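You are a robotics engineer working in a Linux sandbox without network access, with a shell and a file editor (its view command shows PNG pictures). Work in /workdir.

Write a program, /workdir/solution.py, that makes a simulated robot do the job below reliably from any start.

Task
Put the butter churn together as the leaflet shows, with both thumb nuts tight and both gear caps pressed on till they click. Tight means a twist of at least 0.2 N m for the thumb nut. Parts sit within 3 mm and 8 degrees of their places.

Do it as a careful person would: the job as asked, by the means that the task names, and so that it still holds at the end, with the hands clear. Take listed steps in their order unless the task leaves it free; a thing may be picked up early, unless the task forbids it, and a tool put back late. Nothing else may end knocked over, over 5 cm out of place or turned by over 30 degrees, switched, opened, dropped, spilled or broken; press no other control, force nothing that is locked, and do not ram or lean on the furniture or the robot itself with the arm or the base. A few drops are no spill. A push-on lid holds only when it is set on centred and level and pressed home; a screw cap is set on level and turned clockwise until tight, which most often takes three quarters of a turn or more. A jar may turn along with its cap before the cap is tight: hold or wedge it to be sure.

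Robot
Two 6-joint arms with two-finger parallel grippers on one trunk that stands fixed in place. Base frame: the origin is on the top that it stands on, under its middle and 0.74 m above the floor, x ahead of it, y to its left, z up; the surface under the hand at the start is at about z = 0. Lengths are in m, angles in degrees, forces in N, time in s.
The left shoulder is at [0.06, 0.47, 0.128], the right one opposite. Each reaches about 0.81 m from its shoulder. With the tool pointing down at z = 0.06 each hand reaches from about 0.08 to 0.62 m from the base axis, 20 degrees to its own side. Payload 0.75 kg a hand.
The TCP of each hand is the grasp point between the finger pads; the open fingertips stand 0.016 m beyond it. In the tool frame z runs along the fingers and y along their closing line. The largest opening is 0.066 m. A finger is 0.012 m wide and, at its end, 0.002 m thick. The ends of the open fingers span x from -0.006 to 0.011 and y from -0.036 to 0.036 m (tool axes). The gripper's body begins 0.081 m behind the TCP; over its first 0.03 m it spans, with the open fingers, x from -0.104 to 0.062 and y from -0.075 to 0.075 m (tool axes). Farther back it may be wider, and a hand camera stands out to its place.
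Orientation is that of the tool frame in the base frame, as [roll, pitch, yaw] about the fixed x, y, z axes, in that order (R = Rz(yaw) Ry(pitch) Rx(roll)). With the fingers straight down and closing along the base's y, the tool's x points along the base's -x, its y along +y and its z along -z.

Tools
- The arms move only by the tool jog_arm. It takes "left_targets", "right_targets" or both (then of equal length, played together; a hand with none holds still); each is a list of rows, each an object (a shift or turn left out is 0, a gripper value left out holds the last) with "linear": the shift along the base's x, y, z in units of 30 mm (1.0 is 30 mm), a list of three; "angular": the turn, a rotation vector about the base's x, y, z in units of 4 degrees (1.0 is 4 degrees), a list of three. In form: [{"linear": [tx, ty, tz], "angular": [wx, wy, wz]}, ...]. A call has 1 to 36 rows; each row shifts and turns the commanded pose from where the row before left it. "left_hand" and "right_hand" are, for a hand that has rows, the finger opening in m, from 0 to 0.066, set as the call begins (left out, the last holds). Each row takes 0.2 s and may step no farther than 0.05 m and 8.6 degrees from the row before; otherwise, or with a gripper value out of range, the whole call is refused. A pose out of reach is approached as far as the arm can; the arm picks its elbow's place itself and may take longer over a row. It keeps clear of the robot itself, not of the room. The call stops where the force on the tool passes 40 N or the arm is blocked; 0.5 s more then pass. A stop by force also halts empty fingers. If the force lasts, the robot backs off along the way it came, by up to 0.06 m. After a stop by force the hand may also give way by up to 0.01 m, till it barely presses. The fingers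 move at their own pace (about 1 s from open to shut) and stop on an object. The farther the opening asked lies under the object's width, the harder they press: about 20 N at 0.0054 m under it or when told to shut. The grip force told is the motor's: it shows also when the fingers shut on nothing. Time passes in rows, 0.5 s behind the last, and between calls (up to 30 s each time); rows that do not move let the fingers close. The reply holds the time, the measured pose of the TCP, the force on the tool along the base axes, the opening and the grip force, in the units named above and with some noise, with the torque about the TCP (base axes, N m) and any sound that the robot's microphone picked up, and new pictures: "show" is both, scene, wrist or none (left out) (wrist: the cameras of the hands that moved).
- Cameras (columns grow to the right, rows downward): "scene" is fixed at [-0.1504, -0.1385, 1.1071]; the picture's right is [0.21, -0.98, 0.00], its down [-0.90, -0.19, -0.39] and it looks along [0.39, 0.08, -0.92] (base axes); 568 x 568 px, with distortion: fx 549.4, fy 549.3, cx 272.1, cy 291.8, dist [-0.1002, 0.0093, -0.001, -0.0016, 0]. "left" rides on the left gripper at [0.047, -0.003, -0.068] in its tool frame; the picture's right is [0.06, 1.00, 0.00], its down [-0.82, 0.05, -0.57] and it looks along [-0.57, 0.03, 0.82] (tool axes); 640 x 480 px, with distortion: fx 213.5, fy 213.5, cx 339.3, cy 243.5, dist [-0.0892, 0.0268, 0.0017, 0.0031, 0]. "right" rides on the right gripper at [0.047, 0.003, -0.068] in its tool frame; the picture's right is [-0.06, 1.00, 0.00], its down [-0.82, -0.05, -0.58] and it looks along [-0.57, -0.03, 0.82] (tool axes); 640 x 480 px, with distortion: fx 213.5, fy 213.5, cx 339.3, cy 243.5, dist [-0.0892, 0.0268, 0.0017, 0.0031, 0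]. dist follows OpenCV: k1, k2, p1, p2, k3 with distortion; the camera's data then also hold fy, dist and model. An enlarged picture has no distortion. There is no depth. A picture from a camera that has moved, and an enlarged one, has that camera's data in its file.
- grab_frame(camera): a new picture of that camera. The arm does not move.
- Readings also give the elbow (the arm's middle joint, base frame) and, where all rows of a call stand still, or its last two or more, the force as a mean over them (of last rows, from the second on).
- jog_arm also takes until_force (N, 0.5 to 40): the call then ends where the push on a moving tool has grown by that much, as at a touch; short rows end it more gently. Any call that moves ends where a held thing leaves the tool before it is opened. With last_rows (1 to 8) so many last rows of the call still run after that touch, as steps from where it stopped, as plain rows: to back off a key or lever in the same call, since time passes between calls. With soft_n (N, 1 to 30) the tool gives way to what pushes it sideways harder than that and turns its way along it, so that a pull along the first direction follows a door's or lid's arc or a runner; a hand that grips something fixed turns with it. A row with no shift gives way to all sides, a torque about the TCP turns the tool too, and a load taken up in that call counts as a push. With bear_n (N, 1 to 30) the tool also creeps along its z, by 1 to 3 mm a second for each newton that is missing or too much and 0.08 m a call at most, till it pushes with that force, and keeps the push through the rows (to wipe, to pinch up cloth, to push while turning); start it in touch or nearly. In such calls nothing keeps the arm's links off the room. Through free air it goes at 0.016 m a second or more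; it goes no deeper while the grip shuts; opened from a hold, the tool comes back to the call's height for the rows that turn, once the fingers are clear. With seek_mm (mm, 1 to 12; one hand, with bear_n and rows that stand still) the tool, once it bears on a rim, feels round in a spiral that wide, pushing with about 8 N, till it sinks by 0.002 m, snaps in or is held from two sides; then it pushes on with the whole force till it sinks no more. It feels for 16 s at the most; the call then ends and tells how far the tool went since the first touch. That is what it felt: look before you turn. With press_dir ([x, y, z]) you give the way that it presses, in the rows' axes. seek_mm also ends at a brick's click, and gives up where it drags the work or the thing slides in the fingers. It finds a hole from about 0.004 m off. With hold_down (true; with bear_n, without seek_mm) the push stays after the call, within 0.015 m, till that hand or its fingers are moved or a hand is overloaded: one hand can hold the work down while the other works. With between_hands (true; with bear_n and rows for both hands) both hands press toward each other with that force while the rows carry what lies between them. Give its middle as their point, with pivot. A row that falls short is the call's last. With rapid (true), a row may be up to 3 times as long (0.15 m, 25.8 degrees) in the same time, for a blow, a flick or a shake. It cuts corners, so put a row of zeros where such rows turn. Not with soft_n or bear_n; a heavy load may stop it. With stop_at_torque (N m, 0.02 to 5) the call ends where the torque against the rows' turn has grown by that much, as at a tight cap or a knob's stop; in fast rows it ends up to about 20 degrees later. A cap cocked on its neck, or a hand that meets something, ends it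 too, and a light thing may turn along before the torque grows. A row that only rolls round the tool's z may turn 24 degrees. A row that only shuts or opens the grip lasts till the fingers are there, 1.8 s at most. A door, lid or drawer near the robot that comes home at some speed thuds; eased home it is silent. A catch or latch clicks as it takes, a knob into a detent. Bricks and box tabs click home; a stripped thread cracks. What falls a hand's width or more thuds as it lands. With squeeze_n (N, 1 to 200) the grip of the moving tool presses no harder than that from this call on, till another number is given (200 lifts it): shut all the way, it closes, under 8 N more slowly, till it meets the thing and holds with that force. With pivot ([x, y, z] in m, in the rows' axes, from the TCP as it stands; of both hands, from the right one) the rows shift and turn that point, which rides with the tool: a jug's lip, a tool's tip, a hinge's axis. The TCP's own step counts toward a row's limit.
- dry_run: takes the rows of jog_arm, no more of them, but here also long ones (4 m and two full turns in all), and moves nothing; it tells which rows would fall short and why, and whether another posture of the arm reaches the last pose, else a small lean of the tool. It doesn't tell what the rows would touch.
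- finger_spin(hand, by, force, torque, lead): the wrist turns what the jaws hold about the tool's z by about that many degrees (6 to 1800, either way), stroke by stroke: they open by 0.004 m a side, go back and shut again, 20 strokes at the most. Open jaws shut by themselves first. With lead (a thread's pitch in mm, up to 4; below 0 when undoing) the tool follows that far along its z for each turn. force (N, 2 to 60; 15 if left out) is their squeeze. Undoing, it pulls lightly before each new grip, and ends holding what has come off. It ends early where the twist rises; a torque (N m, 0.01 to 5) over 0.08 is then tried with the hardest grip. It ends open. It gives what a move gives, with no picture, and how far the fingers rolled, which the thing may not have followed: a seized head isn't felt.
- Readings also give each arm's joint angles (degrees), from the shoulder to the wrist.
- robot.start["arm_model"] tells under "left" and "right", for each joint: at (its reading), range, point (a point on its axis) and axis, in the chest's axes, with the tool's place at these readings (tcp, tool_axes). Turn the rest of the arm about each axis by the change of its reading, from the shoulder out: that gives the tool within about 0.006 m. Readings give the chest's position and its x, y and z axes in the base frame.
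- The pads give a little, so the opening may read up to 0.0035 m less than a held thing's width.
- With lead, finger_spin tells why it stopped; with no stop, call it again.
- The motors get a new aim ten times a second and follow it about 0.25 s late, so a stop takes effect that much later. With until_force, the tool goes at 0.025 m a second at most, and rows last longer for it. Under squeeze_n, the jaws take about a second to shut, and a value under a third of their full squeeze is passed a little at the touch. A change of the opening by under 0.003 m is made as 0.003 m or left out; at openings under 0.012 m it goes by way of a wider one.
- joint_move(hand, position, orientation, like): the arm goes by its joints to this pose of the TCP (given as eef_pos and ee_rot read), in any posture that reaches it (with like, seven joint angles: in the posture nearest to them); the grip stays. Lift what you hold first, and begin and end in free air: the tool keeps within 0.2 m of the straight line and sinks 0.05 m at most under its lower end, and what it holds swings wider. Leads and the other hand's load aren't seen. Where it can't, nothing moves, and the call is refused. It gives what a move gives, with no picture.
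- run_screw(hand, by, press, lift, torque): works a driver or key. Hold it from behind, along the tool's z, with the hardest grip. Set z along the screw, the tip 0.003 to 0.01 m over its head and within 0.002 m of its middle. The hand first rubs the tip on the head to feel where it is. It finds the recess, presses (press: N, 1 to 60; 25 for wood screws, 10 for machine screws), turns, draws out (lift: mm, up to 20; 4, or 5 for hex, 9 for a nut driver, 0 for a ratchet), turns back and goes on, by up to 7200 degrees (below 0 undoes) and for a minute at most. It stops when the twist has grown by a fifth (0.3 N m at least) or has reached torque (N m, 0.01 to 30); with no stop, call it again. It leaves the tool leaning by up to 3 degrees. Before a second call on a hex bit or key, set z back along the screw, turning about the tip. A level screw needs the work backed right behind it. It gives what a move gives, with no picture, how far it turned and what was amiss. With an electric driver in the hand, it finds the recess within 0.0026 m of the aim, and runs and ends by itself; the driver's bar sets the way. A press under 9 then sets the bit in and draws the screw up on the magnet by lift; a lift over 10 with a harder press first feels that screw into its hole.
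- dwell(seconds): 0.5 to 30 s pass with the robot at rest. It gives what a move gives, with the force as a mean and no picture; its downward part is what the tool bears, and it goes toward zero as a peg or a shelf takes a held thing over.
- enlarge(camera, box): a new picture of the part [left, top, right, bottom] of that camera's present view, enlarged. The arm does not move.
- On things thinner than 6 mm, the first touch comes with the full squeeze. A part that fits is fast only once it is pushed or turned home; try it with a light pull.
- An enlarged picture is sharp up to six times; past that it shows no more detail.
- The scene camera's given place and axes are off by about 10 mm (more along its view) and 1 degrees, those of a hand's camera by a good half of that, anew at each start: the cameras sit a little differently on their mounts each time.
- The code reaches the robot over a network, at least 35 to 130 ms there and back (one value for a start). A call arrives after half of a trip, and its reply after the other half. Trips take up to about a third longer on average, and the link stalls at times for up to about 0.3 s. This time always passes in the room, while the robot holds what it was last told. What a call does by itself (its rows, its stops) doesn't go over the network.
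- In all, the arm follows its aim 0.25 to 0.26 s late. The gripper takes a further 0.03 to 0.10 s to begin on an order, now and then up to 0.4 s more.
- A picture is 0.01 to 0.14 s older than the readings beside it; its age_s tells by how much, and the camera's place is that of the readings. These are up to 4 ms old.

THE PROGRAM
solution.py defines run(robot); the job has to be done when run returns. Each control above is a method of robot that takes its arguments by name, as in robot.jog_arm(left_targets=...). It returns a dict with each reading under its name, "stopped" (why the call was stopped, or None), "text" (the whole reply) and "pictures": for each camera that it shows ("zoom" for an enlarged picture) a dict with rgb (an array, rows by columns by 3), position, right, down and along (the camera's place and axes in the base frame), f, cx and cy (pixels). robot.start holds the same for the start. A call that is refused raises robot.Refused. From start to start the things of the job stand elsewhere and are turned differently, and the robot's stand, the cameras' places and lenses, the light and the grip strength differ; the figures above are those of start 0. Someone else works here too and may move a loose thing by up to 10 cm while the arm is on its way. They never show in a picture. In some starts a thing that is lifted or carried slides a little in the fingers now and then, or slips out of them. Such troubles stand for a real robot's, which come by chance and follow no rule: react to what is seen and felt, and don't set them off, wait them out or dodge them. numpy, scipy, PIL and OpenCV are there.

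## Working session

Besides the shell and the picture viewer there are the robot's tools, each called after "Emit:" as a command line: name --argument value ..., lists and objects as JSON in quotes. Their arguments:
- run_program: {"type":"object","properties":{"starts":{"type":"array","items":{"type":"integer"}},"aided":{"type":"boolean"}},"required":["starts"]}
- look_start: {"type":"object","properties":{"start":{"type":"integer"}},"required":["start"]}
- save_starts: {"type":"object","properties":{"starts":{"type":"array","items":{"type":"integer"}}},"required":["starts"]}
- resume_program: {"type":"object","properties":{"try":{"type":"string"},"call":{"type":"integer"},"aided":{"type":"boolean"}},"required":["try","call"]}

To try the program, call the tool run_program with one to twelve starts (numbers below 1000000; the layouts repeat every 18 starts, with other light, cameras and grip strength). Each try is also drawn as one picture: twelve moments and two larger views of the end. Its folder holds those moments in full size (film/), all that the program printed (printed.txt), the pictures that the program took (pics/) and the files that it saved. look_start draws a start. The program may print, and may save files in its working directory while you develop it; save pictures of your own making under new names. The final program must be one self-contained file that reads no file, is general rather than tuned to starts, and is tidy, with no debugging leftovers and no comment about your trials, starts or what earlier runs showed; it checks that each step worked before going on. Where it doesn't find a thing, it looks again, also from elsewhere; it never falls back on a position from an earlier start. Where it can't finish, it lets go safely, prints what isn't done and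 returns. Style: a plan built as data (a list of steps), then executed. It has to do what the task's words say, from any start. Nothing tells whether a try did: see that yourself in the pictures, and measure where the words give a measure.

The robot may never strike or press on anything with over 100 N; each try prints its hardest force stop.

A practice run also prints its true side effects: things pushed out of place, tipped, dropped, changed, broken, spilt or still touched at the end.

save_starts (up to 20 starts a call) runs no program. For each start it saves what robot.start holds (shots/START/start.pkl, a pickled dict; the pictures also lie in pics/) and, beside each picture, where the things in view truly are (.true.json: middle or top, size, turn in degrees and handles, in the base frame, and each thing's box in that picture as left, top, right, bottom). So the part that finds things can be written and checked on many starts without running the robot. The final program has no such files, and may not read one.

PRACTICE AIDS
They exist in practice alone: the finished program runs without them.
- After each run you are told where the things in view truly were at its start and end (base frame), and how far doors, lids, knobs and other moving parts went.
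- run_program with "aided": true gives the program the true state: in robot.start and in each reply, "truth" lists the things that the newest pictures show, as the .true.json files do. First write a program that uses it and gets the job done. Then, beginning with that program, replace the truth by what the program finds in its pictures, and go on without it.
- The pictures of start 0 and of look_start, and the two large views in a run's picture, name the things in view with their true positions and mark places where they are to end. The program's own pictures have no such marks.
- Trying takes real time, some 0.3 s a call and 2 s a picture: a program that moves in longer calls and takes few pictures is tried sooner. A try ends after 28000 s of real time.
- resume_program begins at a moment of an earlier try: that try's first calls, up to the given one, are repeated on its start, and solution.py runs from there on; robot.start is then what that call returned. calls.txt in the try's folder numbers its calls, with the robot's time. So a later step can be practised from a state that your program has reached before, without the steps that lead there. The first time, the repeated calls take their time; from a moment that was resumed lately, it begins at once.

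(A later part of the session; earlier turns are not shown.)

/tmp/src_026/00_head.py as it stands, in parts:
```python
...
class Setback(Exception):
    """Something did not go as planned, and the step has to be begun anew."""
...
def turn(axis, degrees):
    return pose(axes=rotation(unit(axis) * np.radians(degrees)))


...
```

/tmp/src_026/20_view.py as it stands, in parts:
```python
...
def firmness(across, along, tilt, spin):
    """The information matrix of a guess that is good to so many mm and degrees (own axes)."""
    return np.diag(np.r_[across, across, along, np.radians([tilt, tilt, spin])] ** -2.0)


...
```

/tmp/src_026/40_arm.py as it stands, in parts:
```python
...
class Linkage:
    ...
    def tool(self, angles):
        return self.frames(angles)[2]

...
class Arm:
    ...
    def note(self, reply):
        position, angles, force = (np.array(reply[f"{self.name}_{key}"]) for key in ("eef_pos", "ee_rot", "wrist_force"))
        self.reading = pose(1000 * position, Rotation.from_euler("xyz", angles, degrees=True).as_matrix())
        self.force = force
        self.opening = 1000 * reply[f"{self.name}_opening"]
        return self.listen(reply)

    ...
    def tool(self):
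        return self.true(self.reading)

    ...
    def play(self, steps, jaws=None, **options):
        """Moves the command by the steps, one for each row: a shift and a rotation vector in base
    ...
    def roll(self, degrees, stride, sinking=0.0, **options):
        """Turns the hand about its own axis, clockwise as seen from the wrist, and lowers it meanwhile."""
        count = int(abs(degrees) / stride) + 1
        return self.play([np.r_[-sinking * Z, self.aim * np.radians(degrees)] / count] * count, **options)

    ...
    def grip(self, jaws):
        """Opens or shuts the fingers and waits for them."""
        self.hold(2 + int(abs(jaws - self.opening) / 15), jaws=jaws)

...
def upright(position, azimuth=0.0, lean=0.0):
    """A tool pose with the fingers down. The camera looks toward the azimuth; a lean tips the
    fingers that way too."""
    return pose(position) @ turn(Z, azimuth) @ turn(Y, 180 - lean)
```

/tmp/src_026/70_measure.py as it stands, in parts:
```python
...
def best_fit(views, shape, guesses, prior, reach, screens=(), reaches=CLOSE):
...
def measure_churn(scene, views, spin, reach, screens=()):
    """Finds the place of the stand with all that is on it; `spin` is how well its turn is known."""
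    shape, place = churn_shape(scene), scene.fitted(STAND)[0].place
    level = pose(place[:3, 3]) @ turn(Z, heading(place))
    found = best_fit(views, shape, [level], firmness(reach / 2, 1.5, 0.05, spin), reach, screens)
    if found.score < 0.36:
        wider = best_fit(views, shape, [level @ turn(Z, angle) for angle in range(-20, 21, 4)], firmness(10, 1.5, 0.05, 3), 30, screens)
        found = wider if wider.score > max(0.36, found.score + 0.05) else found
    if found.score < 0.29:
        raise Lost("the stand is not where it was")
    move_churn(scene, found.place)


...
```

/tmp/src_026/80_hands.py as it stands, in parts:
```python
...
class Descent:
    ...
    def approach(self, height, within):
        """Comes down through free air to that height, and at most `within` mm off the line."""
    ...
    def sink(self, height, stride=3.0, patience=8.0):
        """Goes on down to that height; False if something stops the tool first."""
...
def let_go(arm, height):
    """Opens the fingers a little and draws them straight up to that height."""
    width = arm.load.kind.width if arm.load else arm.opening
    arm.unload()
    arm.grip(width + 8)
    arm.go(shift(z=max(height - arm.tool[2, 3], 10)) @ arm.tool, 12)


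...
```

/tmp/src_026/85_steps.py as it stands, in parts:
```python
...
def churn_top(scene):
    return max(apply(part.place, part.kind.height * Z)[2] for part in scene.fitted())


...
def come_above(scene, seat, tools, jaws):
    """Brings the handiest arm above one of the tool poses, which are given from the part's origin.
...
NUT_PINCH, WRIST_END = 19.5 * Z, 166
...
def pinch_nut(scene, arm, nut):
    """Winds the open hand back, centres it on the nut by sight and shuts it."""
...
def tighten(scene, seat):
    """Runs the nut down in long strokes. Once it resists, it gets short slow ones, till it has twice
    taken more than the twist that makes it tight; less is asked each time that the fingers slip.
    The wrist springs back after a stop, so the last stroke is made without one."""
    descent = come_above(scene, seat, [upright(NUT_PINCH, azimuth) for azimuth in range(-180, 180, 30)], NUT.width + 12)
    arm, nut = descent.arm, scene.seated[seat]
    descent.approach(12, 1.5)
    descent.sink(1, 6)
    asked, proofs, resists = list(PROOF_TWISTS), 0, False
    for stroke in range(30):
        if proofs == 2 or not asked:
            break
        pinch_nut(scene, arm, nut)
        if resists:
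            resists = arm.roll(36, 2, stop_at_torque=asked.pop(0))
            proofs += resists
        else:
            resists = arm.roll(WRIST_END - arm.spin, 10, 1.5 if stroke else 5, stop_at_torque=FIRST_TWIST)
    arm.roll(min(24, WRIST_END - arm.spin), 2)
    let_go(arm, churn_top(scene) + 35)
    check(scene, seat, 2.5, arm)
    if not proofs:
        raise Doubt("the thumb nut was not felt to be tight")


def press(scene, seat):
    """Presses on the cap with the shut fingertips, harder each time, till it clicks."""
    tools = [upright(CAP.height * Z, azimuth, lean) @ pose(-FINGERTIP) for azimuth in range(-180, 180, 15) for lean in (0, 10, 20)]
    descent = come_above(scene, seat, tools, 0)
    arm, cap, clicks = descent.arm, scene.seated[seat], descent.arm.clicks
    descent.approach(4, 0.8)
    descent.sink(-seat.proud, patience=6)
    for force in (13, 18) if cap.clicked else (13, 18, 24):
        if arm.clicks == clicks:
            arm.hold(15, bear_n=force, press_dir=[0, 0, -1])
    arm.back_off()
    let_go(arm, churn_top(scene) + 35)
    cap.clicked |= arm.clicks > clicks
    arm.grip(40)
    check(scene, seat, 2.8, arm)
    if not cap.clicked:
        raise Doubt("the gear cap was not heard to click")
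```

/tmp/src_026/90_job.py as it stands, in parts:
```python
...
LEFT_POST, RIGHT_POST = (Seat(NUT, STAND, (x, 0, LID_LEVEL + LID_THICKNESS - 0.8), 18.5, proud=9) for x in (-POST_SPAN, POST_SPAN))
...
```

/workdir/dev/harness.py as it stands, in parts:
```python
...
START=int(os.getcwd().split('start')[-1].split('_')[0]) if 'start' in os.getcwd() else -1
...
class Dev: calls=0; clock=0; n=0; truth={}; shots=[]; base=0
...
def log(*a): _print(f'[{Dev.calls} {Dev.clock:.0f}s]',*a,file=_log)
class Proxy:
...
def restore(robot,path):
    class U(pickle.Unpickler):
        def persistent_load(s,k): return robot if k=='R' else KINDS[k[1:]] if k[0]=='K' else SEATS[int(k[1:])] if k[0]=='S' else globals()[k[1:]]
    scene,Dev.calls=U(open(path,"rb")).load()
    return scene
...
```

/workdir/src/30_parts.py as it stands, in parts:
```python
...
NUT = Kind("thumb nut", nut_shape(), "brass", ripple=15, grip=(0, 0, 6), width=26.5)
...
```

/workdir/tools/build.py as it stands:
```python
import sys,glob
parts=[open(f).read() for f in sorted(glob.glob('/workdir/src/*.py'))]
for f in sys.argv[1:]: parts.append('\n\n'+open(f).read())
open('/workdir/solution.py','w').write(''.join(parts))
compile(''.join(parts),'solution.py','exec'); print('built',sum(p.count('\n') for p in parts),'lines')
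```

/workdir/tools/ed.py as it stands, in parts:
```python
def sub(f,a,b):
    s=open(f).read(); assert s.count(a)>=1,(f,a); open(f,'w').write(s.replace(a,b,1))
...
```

```bash
cd /workdir && python3 - <<'E'
exec(open('/workdir/tools/ed.py').read())
sub('src/70_measure.py','''    if found.score < 0.36:
        wider = best_fit(views, shape, [level @ turn(Z, angle) for angle in range(-20, 21, 4)], firmness(10, 1.5, 0.05, 3), 30, screens)
        found = wider if wider.score > max(0.36, found.score + 0.05) else found
    if found.score < 0.29:
''','''    if found.score < 0.24:
''')
sub('src/85_steps.py','arm.roll(min(24, WRIST_END - arm.spin), 2)','arm.roll(min(40, WRIST_END - arm.spin), 2)')
sub('src/85_steps.py','''    descent.sink(-seat.proud, patience=6)
''','''    if descent.sink(-seat.proud, patience=6):
        raise Setback("the fingertips did not meet the gear cap")
''')
E
cat tools/ed.py; cat dev/harness.py; cat dev/watch.py; ls dev
```

```text
def sub(f,a,b):
    s=open(f).read(); assert s.count(a)>=1,(f,a); open(f,'w').write(s.replace(a,b,1))
def span(f,a,b,new):
    s=open(f).read(); i=s.index(a); j=s.index(b,i) if b else len(s); open(f,'w').write(s[:i]+new+s[j:])
import pickle, os, sys, time
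np.set_printoptions(precision=2,suppress=True,linewidth=200)
START=int(os.getcwd().split('start')[-1].split('_')[0]) if 'start' in os.getcwd() else -1
DEG=np.array([1,1,1,57.3,57.3,57.3])
class Dev: calls=0; clock=0; n=0; truth={}; shots=[]; base=0
_log=open('log.txt','w',buffering=1) if START>=0 else sys.stdout
_print=print
def log(*a): _print(f'[{Dev.calls} {Dev.clock:.0f}s]',*a,file=_log)
class Proxy:
    def __init__(s,robot): s.r=robot; s.start=robot.start; s.Refused=robot.Refused; s.seen(robot.start)
    def seen(s,r):
        if 'clock' in r: Dev.clock=r['clock']
        if 'left_grip_force' in r: Dev.last=r
        if r.get('truth'): Dev.truth=r['truth']
    def __getattr__(s,name):
        def call(**k):
            Dev.calls+=1; r=getattr(s.r,name)(**k); s.seen(r)
            extra=[l for l in r['text'].split('\n') if not l.startswith(('clock','left_','right_','chest','truth')) and 'allow a turn' not in l and 'stops so far' not in l and l]
            if 'torque grew' not in (r['stopped'] or '') and (r['stopped'] or (extra and name not in ('enlarge','grab_frame','dry_run'))): log('  >>',name,r['stopped'],' | '.join(extra)[:200])
            return r
        return call
def draw(view,items,screens=(),k=1):
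    im=np.ascontiguousarray(view.image.rgb[...,::-1]).copy()
    for j,(shape,place) in enumerate(items):
        t=Trace(view,shape,place,screens,limit=400)
        for p,c in zip(t.pixels,t.contour): cv2.circle(im,tuple((p*16).astype(int).tolist()),14,[(0,255,0),(255,0,255),(255,255,0)][j%3] if c else (0,255,255),-1,cv2.LINE_AA,4)
    return im
def snap(tag,view,items=(),screens=()):
    if START<0: return
    os.makedirs('dbg',exist_ok=True); Dev.n+=1; im=draw(view,items,screens); name=f'{Dev.n:03d}_{Dev.calls}_{tag}'.replace(' ','-')
    cv2.putText(im,name,(3,18),0,0.6,(0,0,0),3); cv2.putText(im,name,(3,18),0,0.6,(255,255,255),1); cv2.imwrite(f'dbg/{name}.jpg',im)
    pic=dict(png=cv2.imencode('.png',view.image.rgb)[1],f=view.focal[0],fy=view.focal[1],cx=view.centre[0],cy=view.centre[1],dist=view.distortion)
    arm=getattr(view,'arm',None)
    pickle.dump(dict(tag=tag,pic=pic,frame=view.frame,tool=getattr(view,'tool',None),opening=arm.opening if arm else None,places=[p for _,p in items]),open(f'dbg/{name}.pkl','wb'))
def scene_snap(robot,tag,point,radius=60):
    v=View(robot.start['pictures']['scene']) if 'scene' in robot.start.get('pictures',{}) else View(robot.grab_frame(camera='scene')['pictures']['scene'])
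    c=v.project(point); h=max(radius*v.scale(point),45); c=np.clip(c,h,567-h)
    snap(tag,View(robot.enlarge(camera='scene',box=np.r_[c-h,c+h].astype(int).tolist())['pictures']['zoom']))
SEATS=[s.seat for s in PLAN]; FULL=list(PLAN)
KINDS={k.name:k for k in list(globals().values()) if isinstance(k,Kind)}
class Packer(pickle.Pickler):
    def persistent_id(s,o):
        if isinstance(o,Kind): return 'K'+o.name
        if isinstance(o,Proxy): return 'R'
        if isinstance(o,Seat): return 'S%d'%SEATS.index(o)
        if isinstance(o,type) and o.__name__ in globals() and globals()[o.__name__] is o and o.__module__==Thing.__module__: return 'C'+o.__name__
def checkpoint(scene,tag):
    Packer(open(f'state_{tag}.pkl','wb')).dump((scene,Dev.calls)); log('CHECKPOINT',tag,'call',Dev.calls)
def restore(robot,path):
    class U(pickle.Unpickler):
        def persistent_load(s,k): return robot if k=='R' else KINDS[k[1:]] if k[0]=='K' else SEATS[int(k[1:])] if k[0]=='S' else globals()[k[1:]]
    scene,Dev.calls=U(open(path,"rb")).load()
    return scene
NAMES={'dasher shaft':SHAFT,'churn paddle':PADDLE,'paddle spacer':SPACER,'churn lid':LID,'thumb nut':NUT,'shaft bushing':BUSHING,'crank wheel':WHEEL,'small gear':GEAR,'gear cap':CAP}
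def true_place(t): return shift(*(1e3*np.array(t['centre'][:2])),1e3*t['foot_top_z'][0])@turn(Z,t['yaw'])
def _wrap(name,after,before=None):
    f=globals()[name]
    def g(*a,**k):
        if before: before(*a,**k)
        t=time.process_time(); r=f(*a,**k); after(r,time.process_time()-t,*a,**k); return r
    globals()[name]=g
def _nm(shape): return next((k.name for k in KINDS.values() if k.shape is shape),'churn')
Dev.fits=[]
def _bf(r,t,views,shape,guesses,prior,reach,screens=(),reaches=None):
    who=sys._getframe(2).f_code.co_name
    if who!='find_pose': Dev.fits.append((r,views,shape,screens,guesses[0]))
    if who in ('measure_churn','measure_fitted','pinch_nut','find_stand'):
        who=who.replace('measure_','')
        log(f'  fit {who} {_nm(shape)} s={r.score:.2f} n={r.count:.0f} d=',(difference(guesses[0],r.place)*DEG).round(1),'at',r.place[:3,3].round(1),f'yaw {heading(r.place):.0f} tilt {angle_between(r.place[:3,2],Z):.1f}')
        for v in views[:3]: snap(f'{who} {_nm(shape)}',v,[(shape,r.place)],screens)
_wrap('best_fit',_bf)
_wrap('find_pose',lambda r,t,views,kind,guesses,reach,screens: Dev.fits.append((r,views,kind.shape,screens,guesses[0])))
_wrap('square_up',lambda r,t,scene,arm: log('  SQUARE load yaw %.1f'%wrapped(heading(arm.tool@arm.load.grip)-heading(scene.things[0].place),90),'F',arm.force),lambda scene,arm: log('  square? shaft %.1f load %.1f'%tuple(wrapped(heading(p)-heading(scene.things[0].place),90) for p in (scene.fitted(SHAFT)[0].place,arm.tool@arm.load.grip))))
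def truth_of(kind,point):
    c=[t for t in Dev.truth or [] if NAMES.get(t['name']) is kind]
    if not c: return ''
    t=min(c,key=lambda t:np.linalg.norm(1e3*np.array(t['centre'])-point)); return f"TRUE {(1e3*np.array(t['centre'])).round()} foot {1e3*t['foot_top_z'][0]:.0f} yaw {t['yaw']:.0f} tilt {t['tilt']}"
def _guard(name,report):
    f=globals()[name]
    def g(*a,**k):
        Dev.fits=[]; t=time.process_time()
        try: return f(*a,**k)
        finally:
            if Dev.fits: report(time.process_time()-t,*a,**k)
    globals()[name]=g
def _best(kind,tag,t,more=''):
    own=[f for f in Dev.fits if f[2] is kind.shape]; r,views,shape,screens,_=max(own,key=lambda f:merit(f[0])); mid=apply(r.place,kind.middle)
    rest=' '.join(f'{_nm(f[2])[-4:]}:{f[0].score:.2f}' for f in Dev.fits)
    log(f'  {tag} {kind.name} s={r.score:.2f} n={r.count:.0f} d=',(difference(own[0][4],r.place)*DEG).round(1),'mid',mid.round(1),f'yaw {heading(r.place):.0f} tilt {angle_between(r.place[:3,2],Z):.0f}',more,truth_of(kind,mid),f'[{rest}] {t:.1f}s')
    for v in views: snap(f'{tag} {kind.name}',v,[(shape,r.place)],screens)
_guard('measure_loose',lambda t,scene,arm,thing,base:_best(thing.kind,'loose',t))
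_guard('measure_load',lambda t,arm:arm.load and _best(arm.load.kind,'load',t,f'open {arm.opening:.1f} grip {Dev.last[arm.name+"_grip_force"]}'))
def state(arm,goal): return 'off',(arm.tool[:3,3]-goal[:3,3]).round(1),'F',arm.force,'rot',(np.degrees(rotation_vector(arm.tool[:3,:3]@goal[:3,:3].T))).round(1),'open %.1f'%arm.opening
def way_text(w,thing):
    if w.arm is None: return 'none'
    t=thing.place@inverse(w.grip); e=w.end@inverse(w.grip)
    return f'{"" if w.direct else "FERRY "}{w.arm.name} cost {w.cost:.1f} jaws {w.jaws:.0f} pick az {heading(t@turn(Y,180)):.0f} slant {slant(t):.0f} slack {w.arm.slack(t):.0f} | end az {heading(e@turn(Y,180)):.0f} slant {slant(e):.0f} slack {w.arm.slack(e):.0f} at {w.end[:3,3].round()}'
def _meth(cls,name,after):
    f=getattr(cls,name)
    def g(s,*a,**k):
        n=Dev.calls; t=time.process_time(); r=f(s,*a,**k); Dev.dt=time.process_time()-t; after(s,r,Dev.calls-n,*a,**k); return r
    setattr(cls,name,g)
_meth(Planner,'plan',lambda s,r,n,seat: log('  WAY',s.kind.name,s.thing.middle.round(),way_text(r,s.thing),'%.1fs'%Dev.dt))
_meth(Descent,'approach',lambda s,r,n,h,w: log(f'  approach {h:.1f} in {n}:',*state(s.arm,s.goal)))
_meth(Descent,'sink',lambda s,r,n,h,*a,**k: log(f'  sink {h:.1f} {r} in {n}:',*state(s.arm,s.goal),'behind %.1f'%s.behind))
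_meth(Descent,'wiggle',lambda s,r,n,p,d: log(f'  WIGGLE {d}:',*state(s.arm,s.goal),'behind %.1f'%s.behind))
_meth(Descent,'step',lambda s,r,n,d,*a: getattr(Dev,'verbose',0) and log(f'     {d:.1f}',*state(s.arm,s.goal),'behind %.1f'%s.behind))
_meth(Arm,'settle',lambda s,r,n,goal,w: log(f'  settle in {n}:',*state(s,goal)))
_meth(Arm,'roll',lambda s,r,n,deg,*a,**k: deg>0 and log(f'  stroke {deg:.0f} asked {k.get("stop_at_torque")} stopped {r} spin {s.spin:.0f} F',s.force,'T',Dev.last[s.name+'_wrist_torque'],'open %.1f'%s.opening,Dev.last[s.name+"_grip_force"],truth_of(NUT,s.tool[:3,3])))
_meth(Arm,'hold',lambda s,r,n,rows,**k: 'bear_n' in k and log('  bear',k['bear_n'],s.tool[:3,3].round(1),'F',s.force))
_wrap('inspect',lambda r,t,scene,arm,seat,thing: log(f'  INSPECT {thing.kind.name} height {r:.1f} miss',(thing.place[:3,3]-seat.place(scene)[:3,3]).round(1),truth_of(thing.kind,thing.middle),truth_of(STAND,thing.middle)))
_wrap('locate_camera',lambda r,t,arm: log('  fingers',arm.name,round(arm.mount_score,2)))
_wrap('calibrate',lambda r,t,arms,views: log('  calib %.2f'%r[1],[a.offsets.round(1) for a in arms],'%.0fs'%t))
def _st(r,t,scene,views,wanted):
    log('  things',' | '.join(f'{th.kind.name[-5:]} {th.middle.round()}' for th in scene.things),'%.0fs'%t)
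    if START>=0:
        q=r[0][0].cues; c=r[0][0]; im=np.dstack([q['blue']+q['white'],q['green']+q['white']+q['brass']*.7,q['red']+q['white']+q['brass']])+q['wood'][...,None]*.5; im=np.clip(im*255,0,255).astype(np.uint8)
        for th in scene.things: cv2.circle(im,tuple(int(x) for x in ((th.middle[:2]-c.low)/c.pitch)[::-1]),int(th.kind.radius/2)+4,(0,255,255),1)
        cv2.imwrite(f'chart{scene.surveys}.png',im[::-1,::-1])
def _st0(scene,views,wanted):
    if START>=0: Packer(open(f'survey{scene.surveys}.pkl','wb')).dump((scene,[(copy_view(v)) for v in views],wanted))
def copy_view(v): return v
_wrap('study',_st,_st0)
def _action(i,step):
    f=step.action
    def g(scene,seat):
        log(f'STEP {i} {step.words}'); f(scene,seat)
        if START>=0: checkpoint(scene,str(i))
    step.action=g
for _i,_s in enumerate(PLAN): _action(_i,_s)
def print(*a):
    log('##',*a)
    if a[0].startswith('not done'): Dev.nd=getattr(Dev,'nd',0)+1
    if not a[0].startswith('done') and getattr(Dev,'nd',0)<2: _print(f'{Dev.clock:.0f}s',*a)
NAMES['churn stand']=STAND
base0.py
common.py
e1.py
e2.py
e3.py
e4.py
e5.py
e6.py
e7.py
e8.py
e9.py
full.py
harness.py
parts.py
short.py
watch.py
```

```bash
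cd /workdir && ls runs/026_start4 | head -50; cat runs/026_start4/printed.txt | cut -c1-400 | head -60; grep -n "stroke\|STEP 6\|STEP 8\|CHECKPOINT" runs/026_start4/log.txt | cut -c1-260 | sed -n 1,60p; cat dev/e9.py; cat dev/watch.py
```

```text
calls.txt
chart1.png
dbg
film
film.png
log.txt
pics
printed.txt
solution.py
state_0.pkl
state_1.pkl
state_10.pkl
state_11.pkl
state_12.pkl
state_13.pkl
state_14.pkl
state_15.pkl
state_2.pkl
state_3.pkl
state_4.pkl
state_5.pkl
state_6.pkl
state_7.pkl
state_8.pkl
state_9.pkl
survey1.pkl
end 1628.0 s 1325 calls
23:[122 159s] CHECKPOINT 0 call 122
44:[195 240s] CHECKPOINT 1 call 195
63:[280 325s] CHECKPOINT 2 call 280
94:[419 475s] CHECKPOINT 3 call 419
112:[480 537s] CHECKPOINT 4 call 480
130:[554 615s] CHECKPOINT 5 call 554
132:[554 615s] STEP 6 tighten the left thumb nut
137:[572 640s]   stroke 332 asked 0.15 stopped False spin 166 F [-0.5  1.3  2. ] T [-0.09, -0.16, 0.07] open 24.9 21.8 TRUE [317. -62. 138.] foot 131 yaw 33 tilt 0
140:[584 660s]   stroke 330 asked 0.15 stopped False spin 166 F [ 1.5 -1.5  0.2] T [-0.02, -0.12, 0.09] open 25.1 21.9 TRUE [317. -62. 137.] foot 130 yaw 66 tilt 0
143:[598 681s]   stroke 332 asked 0.15 stopped False spin 165 F [-0.2  1.1  0. ] T [-0.08, 0.04, 0.06] open 25.1 22.2 TRUE [317. -62. 138.] foot 131 yaw 103 tilt 1
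146:[609 700s]   stroke 331 asked 0.15 stopped False spin 166 F [0.2 1.6 0.3] T [-0.05, -0.01, 0.07] open 25.1 22.2 TRUE [316. -61. 135.] foot 128 yaw 139 tilt 0
149:[621 720s]   stroke 331 asked 0.15 stopped False spin 166 F [0.7 0.4 0.2] T [-0.11, 0.06, -0.01] open 25.3 21.7 TRUE [315. -60. 134.] foot 127 yaw 173 tilt 0
152:[629 736s]   stroke 331 asked 0.15 stopped False spin 165 F [-1.3 -2.4 -0.1] T [-0.02, -0.01, 0.05] open 25.6 22.0 TRUE [315. -61. 134.] foot 127 yaw -154 tilt 0
155:[643 756s]   stroke 331 asked 0.15 stopped True spin 58 F [0.1 0.8 1.1] T [-0.05, 0.0, -0.12] open 25.1 21.7 TRUE [315. -61. 133.] foot 126 yaw -1 tilt 0
158:[657 774s]   stroke 36 asked 0.28 stopped True spin -151 F [-0.8  0.3  1.2] T [-0.03, 0.04, -0.04] open 25.1 21.8 TRUE [315. -61. 133.] foot 126 yaw -6 tilt 0
161:[669 787s]   stroke 36 asked 0.28 stopped True spin -151 F [0.1 0.1 1.5] T [-0.13, 0.04, -0.07] open 25.1 22.2 TRUE [315. -61. 133.] foot 126 yaw -7 tilt 0
162:[670 790s]   stroke 24 asked None stopped False spin -128 F [ 1.   1.5 -0.1] T [0.0, -0.06, 0.12] open 25.1 21.3 TRUE [314. -61. 133.] foot 126 yaw -8 tilt 0
166:[677 796s] CHECKPOINT 6 call 677
185:[751 872s] CHECKPOINT 7 call 751
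187:[751 872s] STEP 8 tighten the right thumb nut
192:[775 905s]   stroke 332 asked 0.15 stopped False spin 165 F [-1.8 -1.6  4.2] T [-0.16, -0.08, 0.06] open 26.0 21.7 TRUE [ 317. -217.  138.] foot 131 yaw 77 tilt 0
195:[781 920s]   stroke 331 asked 0.15 stopped False spin 165 F [-0.3  0.2 -0.1] T [-0.08, -0.18, 0.02] open 26.0 22.3 TRUE [ 317. -217.  137.] foot 130 yaw 106 tilt 0
198:[787 935s]   stroke 332 asked 0.15 stopped False spin 165 F [0.8 0.8 0. ] T [-0.1, -0.14, 0.06] open 25.1 21.4 TRUE [ 316. -217.  136.] foot 129 yaw 131 tilt 0
201:[793 950s]   stroke 332 asked 0.15 stopped False spin 165 F [-0.6 -1.1  0.1] T [-0.04, -0.1, 0.06] open 25.1 22.3 TRUE [ 316. -217.  135.] foot 128 yaw 162 tilt 0
204:[799 965s]   stroke 332 asked 0.15 stopped False spin 165 F [ 1.1  0.8 -0.2] T [-0.02, -0.08, 0.05] open 25.1 21.9 TRUE [ 316. -217.  134.] foot 127 yaw -162 tilt 0
207:[805 980s]   stroke 332 asked 0.15 stopped False spin 165 F [ 0.5  0.  -0.4] T [0.01, -0.08, 0.04] open 25.1 21.9 TRUE [ 315. -217.  133.] foot 126 yaw -126 tilt 0
210:[818 999s]   stroke 330 asked 0.15 stopped True spin 26 F [-0.1  0.4  0.2] T [-0.05, 0.02, -0.15] open 24.9 22.5 TRUE [ 314. -218.  133.] foot 126 yaw 51 tilt 0
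213:[825 1012s]   stroke 36 asked 0.28 stopped True spin -141 F [-0.1  0.3  1.3] T [-0.06, 0.0, -0.1] open 25.1 21.7 TRUE [ 314. -218.  133.] foot 126 yaw 41 tilt 0
216:[831 1022s]   stroke 36 asked 0.28 stopped True spin -140 F [ 0.4 -0.9  1.9] T [-0.04, -0.04, -0.11] open 25.1 22.1 TRUE [ 314. -218.  133.] foot 126 yaw 40 tilt 0
217:[832 1025s]   stroke 24 asked None stopped False spin -117 F [ 2.7 -1.4  0.6] T [-0.04, -0.02, 0.08] open 25.1 21.6 TRUE [ 314. -218.  133.] foot 126 yaw 39 tilt 0
221:[839 1031s] CHECKPOINT 8 call 839
250:[960 1183s] CHECKPOINT 9 call 960
271:[1022 1253s] CHECKPOINT 10 call 1022
290:[1080 1318s] CHECKPOINT 11 call 1080
310:[1130 1385s] CHECKPOINT 12 call 1130
320:[1155 1417s] CHECKPOINT 13 call 1155
350:[1295 1588s] CHECKPOINT 14 call 1295
360:[1324 1622s] CHECKPOINT 15 call 1324
def run(robot):
    robot=Proxy(robot)
    scene=restore(robot,'/workdir/runs/020_start%d/state_3.pkl'%START); Dev.calls=0
    for a in scene.arms:
        a.note(robot.start); a.aim=np.diag([-1.,1,-1]); a.jaws=66
    play=Arm.play
    def tracked(s,steps,*a,**k):
        for st in steps: s.aim=rotation(st[3:])@s.aim
        return play(s,steps,*a,**k)
    Arm.play=tracked
    arm=scene.arms[1]
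    J=lambda: np.array(Dev.last['right_joint angles'])[[0,1,3,4,5,6]]
    def show(t): log(t,arm.reading[:3,3].round(1),'z',np.degrees(arm.reading[:2,2]).round(1),'aim',np.degrees(arm.aim[:2,2]).round(1),J(),arm.force)
    def rolls(a):
        for d in (-120,120):
            arm.play([np.r_[0,0,0,a*np.radians(d/6)]]*6); show('   roll %d'%d)
    post=min((apply(scene.things[0].place,(x,0,118)) for x in (78,-78)),key=lambda p:p[1])
    goal=upright(post,90)
    scene.travel(arm,shift(z=50)@goal,30); show('there')
    for k in range(2):
        d=Descent(arm,goal); d.approach(30,1); d.sink(0,6,0.5); arm.grip(0); show('gripped %.1f'%arm.opening)
        r=arm.note(robot.jog_arm(right_targets=as_rows([np.r_[0,0,0,arm.aim[:,2]*np.radians(4)]]*5),stop_at_torque=0.03))
        show('stopped'); z=arm.reading[:3,2].copy(); arm.grip(30); arm.hold(10); show('open')
        arm.play([np.r_[0,0,10,0,0,0]]*5); show('lifted')
        log('about tracked'); rolls(arm.aim[:,2].copy()); log('about reading at stop'); rolls(z)
def _wrap(name,after,before=None):
    f=globals()[name]
    def g(*a,**k):
        if before: before(*a,**k)
        t=time.process_time(); r=f(*a,**k); after(r,time.process_time()-t,*a,**k); return r
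    globals()[name]=g
def _nm(shape): return next((k.name for k in KINDS.values() if k.shape is shape),'churn')
Dev.fits=[]
def _bf(r,t,views,shape,guesses,prior,reach,screens=(),reaches=None):
    who=sys._getframe(2).f_code.co_name
    if who!='find_pose': Dev.fits.append((r,views,shape,screens,guesses[0]))
    if who in ('measure_churn','measure_fitted','pinch_nut','find_stand'):
        who=who.replace('measure_','')
        log(f'  fit {who} {_nm(shape)} s={r.score:.2f} n={r.count:.0f} d=',(difference(guesses[0],r.place)*DEG).round(1),'at',r.place[:3,3].round(1),f'yaw {heading(r.place):.0f} tilt {angle_between(r.place[:3,2],Z):.1f}')
        for v in views[:3]: snap(f'{who} {_nm(shape)}',v,[(shape,r.place)],screens)
_wrap('best_fit',_bf)
_wrap('find_pose',lambda r,t,views,kind,guesses,reach,screens: Dev.fits.append((r,views,kind.shape,screens,guesses[0])))
_wrap('square_up',lambda r,t,scene,arm: log('  SQUARE load yaw %.1f'%wrapped(heading(arm.tool@arm.load.grip)-heading(scene.things[0].place),90),'F',arm.force),lambda scene,arm: log('  square? shaft %.1f load %.1f'%tuple(wrapped(heading(p)-heading(scene.things[0].place),90) for p in (scene.fitted(SHAFT)[0].place,arm.tool@arm.load.grip))))
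def truth_of(kind,point):
    c=[t for t in Dev.truth or [] if NAMES.get(t['name']) is kind]
    if not c: return ''
    t=min(c,key=lambda t:np.linalg.norm(1e3*np.array(t['centre'])-point)); return f"TRUE {(1e3*np.array(t['centre'])).round()} foot {1e3*t['foot_top_z'][0]:.0f} yaw {t['yaw']:.0f} tilt {t['tilt']}"
def _guard(name,report):
    f=globals()[name]
    def g(*a,**k):
        Dev.fits=[]; t=time.process_time()
        try: return f(*a,**k)
        finally:
            if Dev.fits: report(time.process_time()-t,*a,**k)
    globals()[name]=g
def _best(kind,tag,t,more=''):
    own=[f for f in Dev.fits if f[2] is kind.shape]; r,views,shape,screens,_=max(own,key=lambda f:merit(f[0])); mid=apply(r.place,kind.middle)
    rest=' '.join(f'{_nm(f[2])[-4:]}:{f[0].score:.2f}' for f in Dev.fits)
    log(f'  {tag} {kind.name} s={r.score:.2f} n={r.count:.0f} d=',(difference(own[0][4],r.place)*DEG).round(1),'mid',mid.round(1),f'yaw {heading(r.place):.0f} tilt {angle_between(r.place[:3,2],Z):.0f}',more,truth_of(kind,mid),f'[{rest}] {t:.1f}s')
    for v in views: snap(f'{tag} {kind.name}',v,[(shape,r.place)],screens)
_guard('measure_loose',lambda t,scene,arm,thing,base:_best(thing.kind,'loose',t))
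_guard('measure_load',lambda t,arm:arm.load and _best(arm.load.kind,'load',t,f'open {arm.opening:.1f} grip {Dev.last[arm.name+"_grip_force"]}'))
def state(arm,goal): return 'off',(arm.tool[:3,3]-goal[:3,3]).round(1),'F',arm.force,'rot',(np.degrees(rotation_vector(arm.tool[:3,:3]@goal[:3,:3].T))).round(1),'open %.1f'%arm.opening
def way_text(w,thing):
    if w.arm is None: return 'none'
    t=thing.place@inverse(w.grip); e=w.end@inverse(w.grip)
    return f'{"" if w.direct else "FERRY "}{w.arm.name} cost {w.cost:.1f} jaws {w.jaws:.0f} pick az {heading(t@turn(Y,180)):.0f} slant {slant(t):.0f} slack {w.arm.slack(t):.0f} | end az {heading(e@turn(Y,180)):.0f} slant {slant(e):.0f} slack {w.arm.slack(e):.0f} at {w.end[:3,3].round()}'
def _meth(cls,name,after):
    f=getattr(cls,name)
    def g(s,*a,**k):
        n=Dev.calls; t=time.process_time(); r=f(s,*a,**k); Dev.dt=time.process_time()-t; after(s,r,Dev.calls-n,*a,**k); return r
    setattr(cls,name,g)
_meth(Planner,'plan',lambda s,r,n,seat: log('  WAY',s.kind.name,s.thing.middle.round(),way_text(r,s.thing),'%.1fs'%Dev.dt))
_meth(Descent,'approach',lambda s,r,n,h,w: log(f'  approach {h:.1f} in {n}:',*state(s.arm,s.goal)))
_meth(Descent,'sink',lambda s,r,n,h,*a,**k: log(f'  sink {h:.1f} {r} in {n}:',*state(s.arm,s.goal),'behind %.1f'%s.behind))
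_meth(Descent,'wiggle',lambda s,r,n,p,d: log(f'  WIGGLE {d}:',*state(s.arm,s.goal),'behind %.1f'%s.behind))
_meth(Descent,'step',lambda s,r,n,d,*a: getattr(Dev,'verbose',0) and log(f'     {d:.1f}',*state(s.arm,s.goal),'behind %.1f'%s.behind))
_meth(Arm,'settle',lambda s,r,n,goal,w: log(f'  settle in {n}:',*state(s,goal)))
_meth(Arm,'roll',lambda s,r,n,deg,*a,**k: deg>0 and log(f'  stroke {deg:.0f} asked {k.get("stop_at_torque")} stopped {r} spin {s.spin:.0f} F',s.force,'T',Dev.last[s.name+'_wrist_torque'],'open %.1f'%s.opening,Dev.last[s.name+"_grip_force"],truth_of(NUT,s.tool[:3,3])))
_meth(Arm,'hold',lambda s,r,n,rows,**k: 'bear_n' in k and log('  bear',k['bear_n'],s.tool[:3,3].round(1),'F',s.force))
_wrap('inspect',lambda r,t,scene,arm,seat,thing: log(f'  INSPECT {thing.kind.name} height {r:.1f} miss',(thing.place[:3,3]-seat.place(scene)[:3,3]).round(1),truth_of(thing.kind,thing.middle),truth_of(STAND,thing.middle)))
_wrap('locate_camera',lambda r,t,arm: log('  fingers',arm.name,round(arm.mount_score,2)))
_wrap('calibrate',lambda r,t,arms,views: log('  calib %.2f'%r[1],[a.offsets.round(1) for a in arms],'%.0fs'%t))
def _st(r,t,scene,views,wanted):
    log('  things',' | '.join(f'{th.kind.name[-5:]} {th.middle.round()}' for th in scene.things),'%.0fs'%t)
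    if START>=0:
        q=r[0][0].cues; c=r[0][0]; im=np.dstack([q['blue']+q['white'],q['green']+q['white']+q['brass']*.7,q['red']+q['white']+q['brass']])+q['wood'][...,None]*.5; im=np.clip(im*255,0,255).astype(np.uint8)
        for th in scene.things: cv2.circle(im,tuple(int(x) for x in ((th.middle[:2]-c.low)/c.pitch)[::-1]),int(th.kind.radius/2)+4,(0,255,255),1)
        cv2.imwrite(f'chart{scene.surveys}.png',im[::-1,::-1])
def _st0(scene,views,wanted):
    if START>=0: Packer(open(f'survey{scene.surveys}.pkl','wb')).dump((scene,[(copy_view(v)) for v in views],wanted))
def copy_view(v): return v
_wrap('study',_st,_st0)
def _action(i,step):
    f=step.action
    def g(scene,seat):
        log(f'STEP {i} {step.words}'); f(scene,seat)
        if START>=0: checkpoint(scene,str(i))
    step.action=g
for _i,_s in enumerate(PLAN): _action(_i,_s)
def print(*a):
    log('##',*a)
    if a[0].startswith('not done'): Dev.nd=getattr(Dev,'nd',0)+1
    if not a[0].startswith('done') and getattr(Dev,'nd',0)<2: _print(f'{Dev.clock:.0f}s',*a)
NAMES['churn stand']=STAND
```

```bash
cd /workdir && grep -n "CHECKPOINT 6" runs/026_start16/log.txt runs/026_start4/log.txt; cat > dev/e10.py <<'E'
def run(robot):
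    robot=Proxy(robot)
    scene=restore(robot,'/workdir/runs/026_start%d/state_6.pkl'%START); Dev.calls=0
    for a in scene.arms: a.note(robot.start)
    seat=LEFT_POST
    descent = come_above(scene, seat, [upright(NUT_PINCH, azimuth) for azimuth in range(-180, 180, 30)], NUT.width + 12)
    arm, nut = descent.arm, scene.seated[seat]
    descent.approach(12, 1.5); descent.sink(1, 6)
    def tr():
        c=[t for t in Dev.truth if t['name']=='thumb nut']; t=min(c,key=lambda t:np.linalg.norm(1e3*np.array(t['centre'])-arm.tool[:3,3])); return t['yaw']
    def slow(deg,n):
        for i in range(n):
            arm.play([np.r_[0,0,0,arm.aim*np.radians(deg)],np.zeros(6),np.zeros(6),np.zeros(6)])
            log('  X %+.1f spin %.1f yaw %.1f T'%(deg,arm.spin,tr()),Dev.last[arm.name+'_wrist_torque'],'open %.1f'%arm.opening,Dev.last[arm.name+'_grip_force'])
    log('yaw as left',tr())
    pinch_nut(scene,arm,nut); arm.grip(NUT.width+12); arm.roll(120,20); slow(2.5,10); arm.grip(0)
    slow(-2.5,44); slow(2.5,66)
    let_go(arm,churn_top(scene)+35)
E
python3 tools/build.py dev/harness.py dev/e10.py
```

```text
runs/026_start16/log.txt:180:[636 797s] CHECKPOINT 6 call 636
runs/026_start4/log.txt:166:[677 796s] CHECKPOINT 6 call 677
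built 2390 lines
```

Emit:
resume_program --try "026_start4" --call 677 --aided true

```text
start 4: the program ran to its end; ended at 984 s after 138 calls; force stops 0; side effects: none; picture: runs/027_start4/film.png
truly, at the start (base frame, m): churn stand middle [0.318, -0.14, 0.072], turned -90.0 degrees; dasher shaft middle [0.401, 0.234, 0.081], turned -85.0 degrees; churn paddle middle [0.269, 0.199, 0.023], turned -85.0 degrees; churn paddle middle [0.17, 0.056, 0.011], turned 62.0 degrees; paddle spacer middle [0.2, -0.037, 0.007], turned 8.0 degrees; churn lid middle [0.423, -0.415, 0.031], turned -90.0 degrees; shaft bushing middle [0.348, 0.245, 0.02], turned 37.0 degrees; small gear middle [0.385, -0.574, 0.006], turned 126.0 degrees; crank wheel middle [0.275, -0.306, 0.035], turned -96.0 degrees; gear cap middle [0.403, 0.187, 0.019], turned -126.0 degrees; thumb nut middle [0.209, -0.487, 0.012], turned 111.0 degrees; gear cap middle [0.448, -0.059, 0.007], turned -178.0 degrees; thumb nut middle [0.318, -0.407, 0.019], turned -49.0 degrees; dasher board middle [0.335, 0.142, 0.018], turned -85.0 degrees; churn leaflet middle [0.626, -0.165, 0.133], turned -90.0 degrees; lid board middle [0.358, -0.415, 0.006], turned -90.0 degrees
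truly, at the end (base frame, m): churn stand middle [0.307, -0.126, 0.072], turned -97.0 degrees; dasher shaft middle [0.307, -0.126, 0.091], turned -98.0 degrees; churn paddle middle [0.307, -0.126, 0.097], turned 173.0 degrees; churn paddle middle [0.307, -0.126, 0.061], turned -7.0 degrees; paddle spacer middle [0.307, -0.125, 0.079], turned -91.0 degrees; churn lid middle [0.307, -0.126, 0.137], turned -97.0 degrees; shaft bushing middle [0.347, 0.245, 0.02], turned 37.0 degrees; small gear middle [0.385, -0.574, 0.006], turned 126.0 degrees; crank wheel middle [0.275, -0.306, 0.035], turned -96.0 degrees; gear cap middle [0.402, 0.187, 0.019], turned -126.0 degrees; thumb nut middle [0.317, -0.048, 0.133], turned -18.0 degrees; dasher board middle [0.334, 0.143, 0.018], turned -84.0 degrees; napkin middle [0.383, 0.51, 0.022], its own corners [[0.382, 0.404, 0.001], [0.323, 0.472, 0.001], [0.449, 0.589, 0.001], [0.407, 0.515, 0.043]], 23% lying open; churn leaflet middle [0.626, -0.165, 0.133], turned -90.0 degrees; lid board middle [0.358, -0.415, 0.006], turned -90.0 degrees
```

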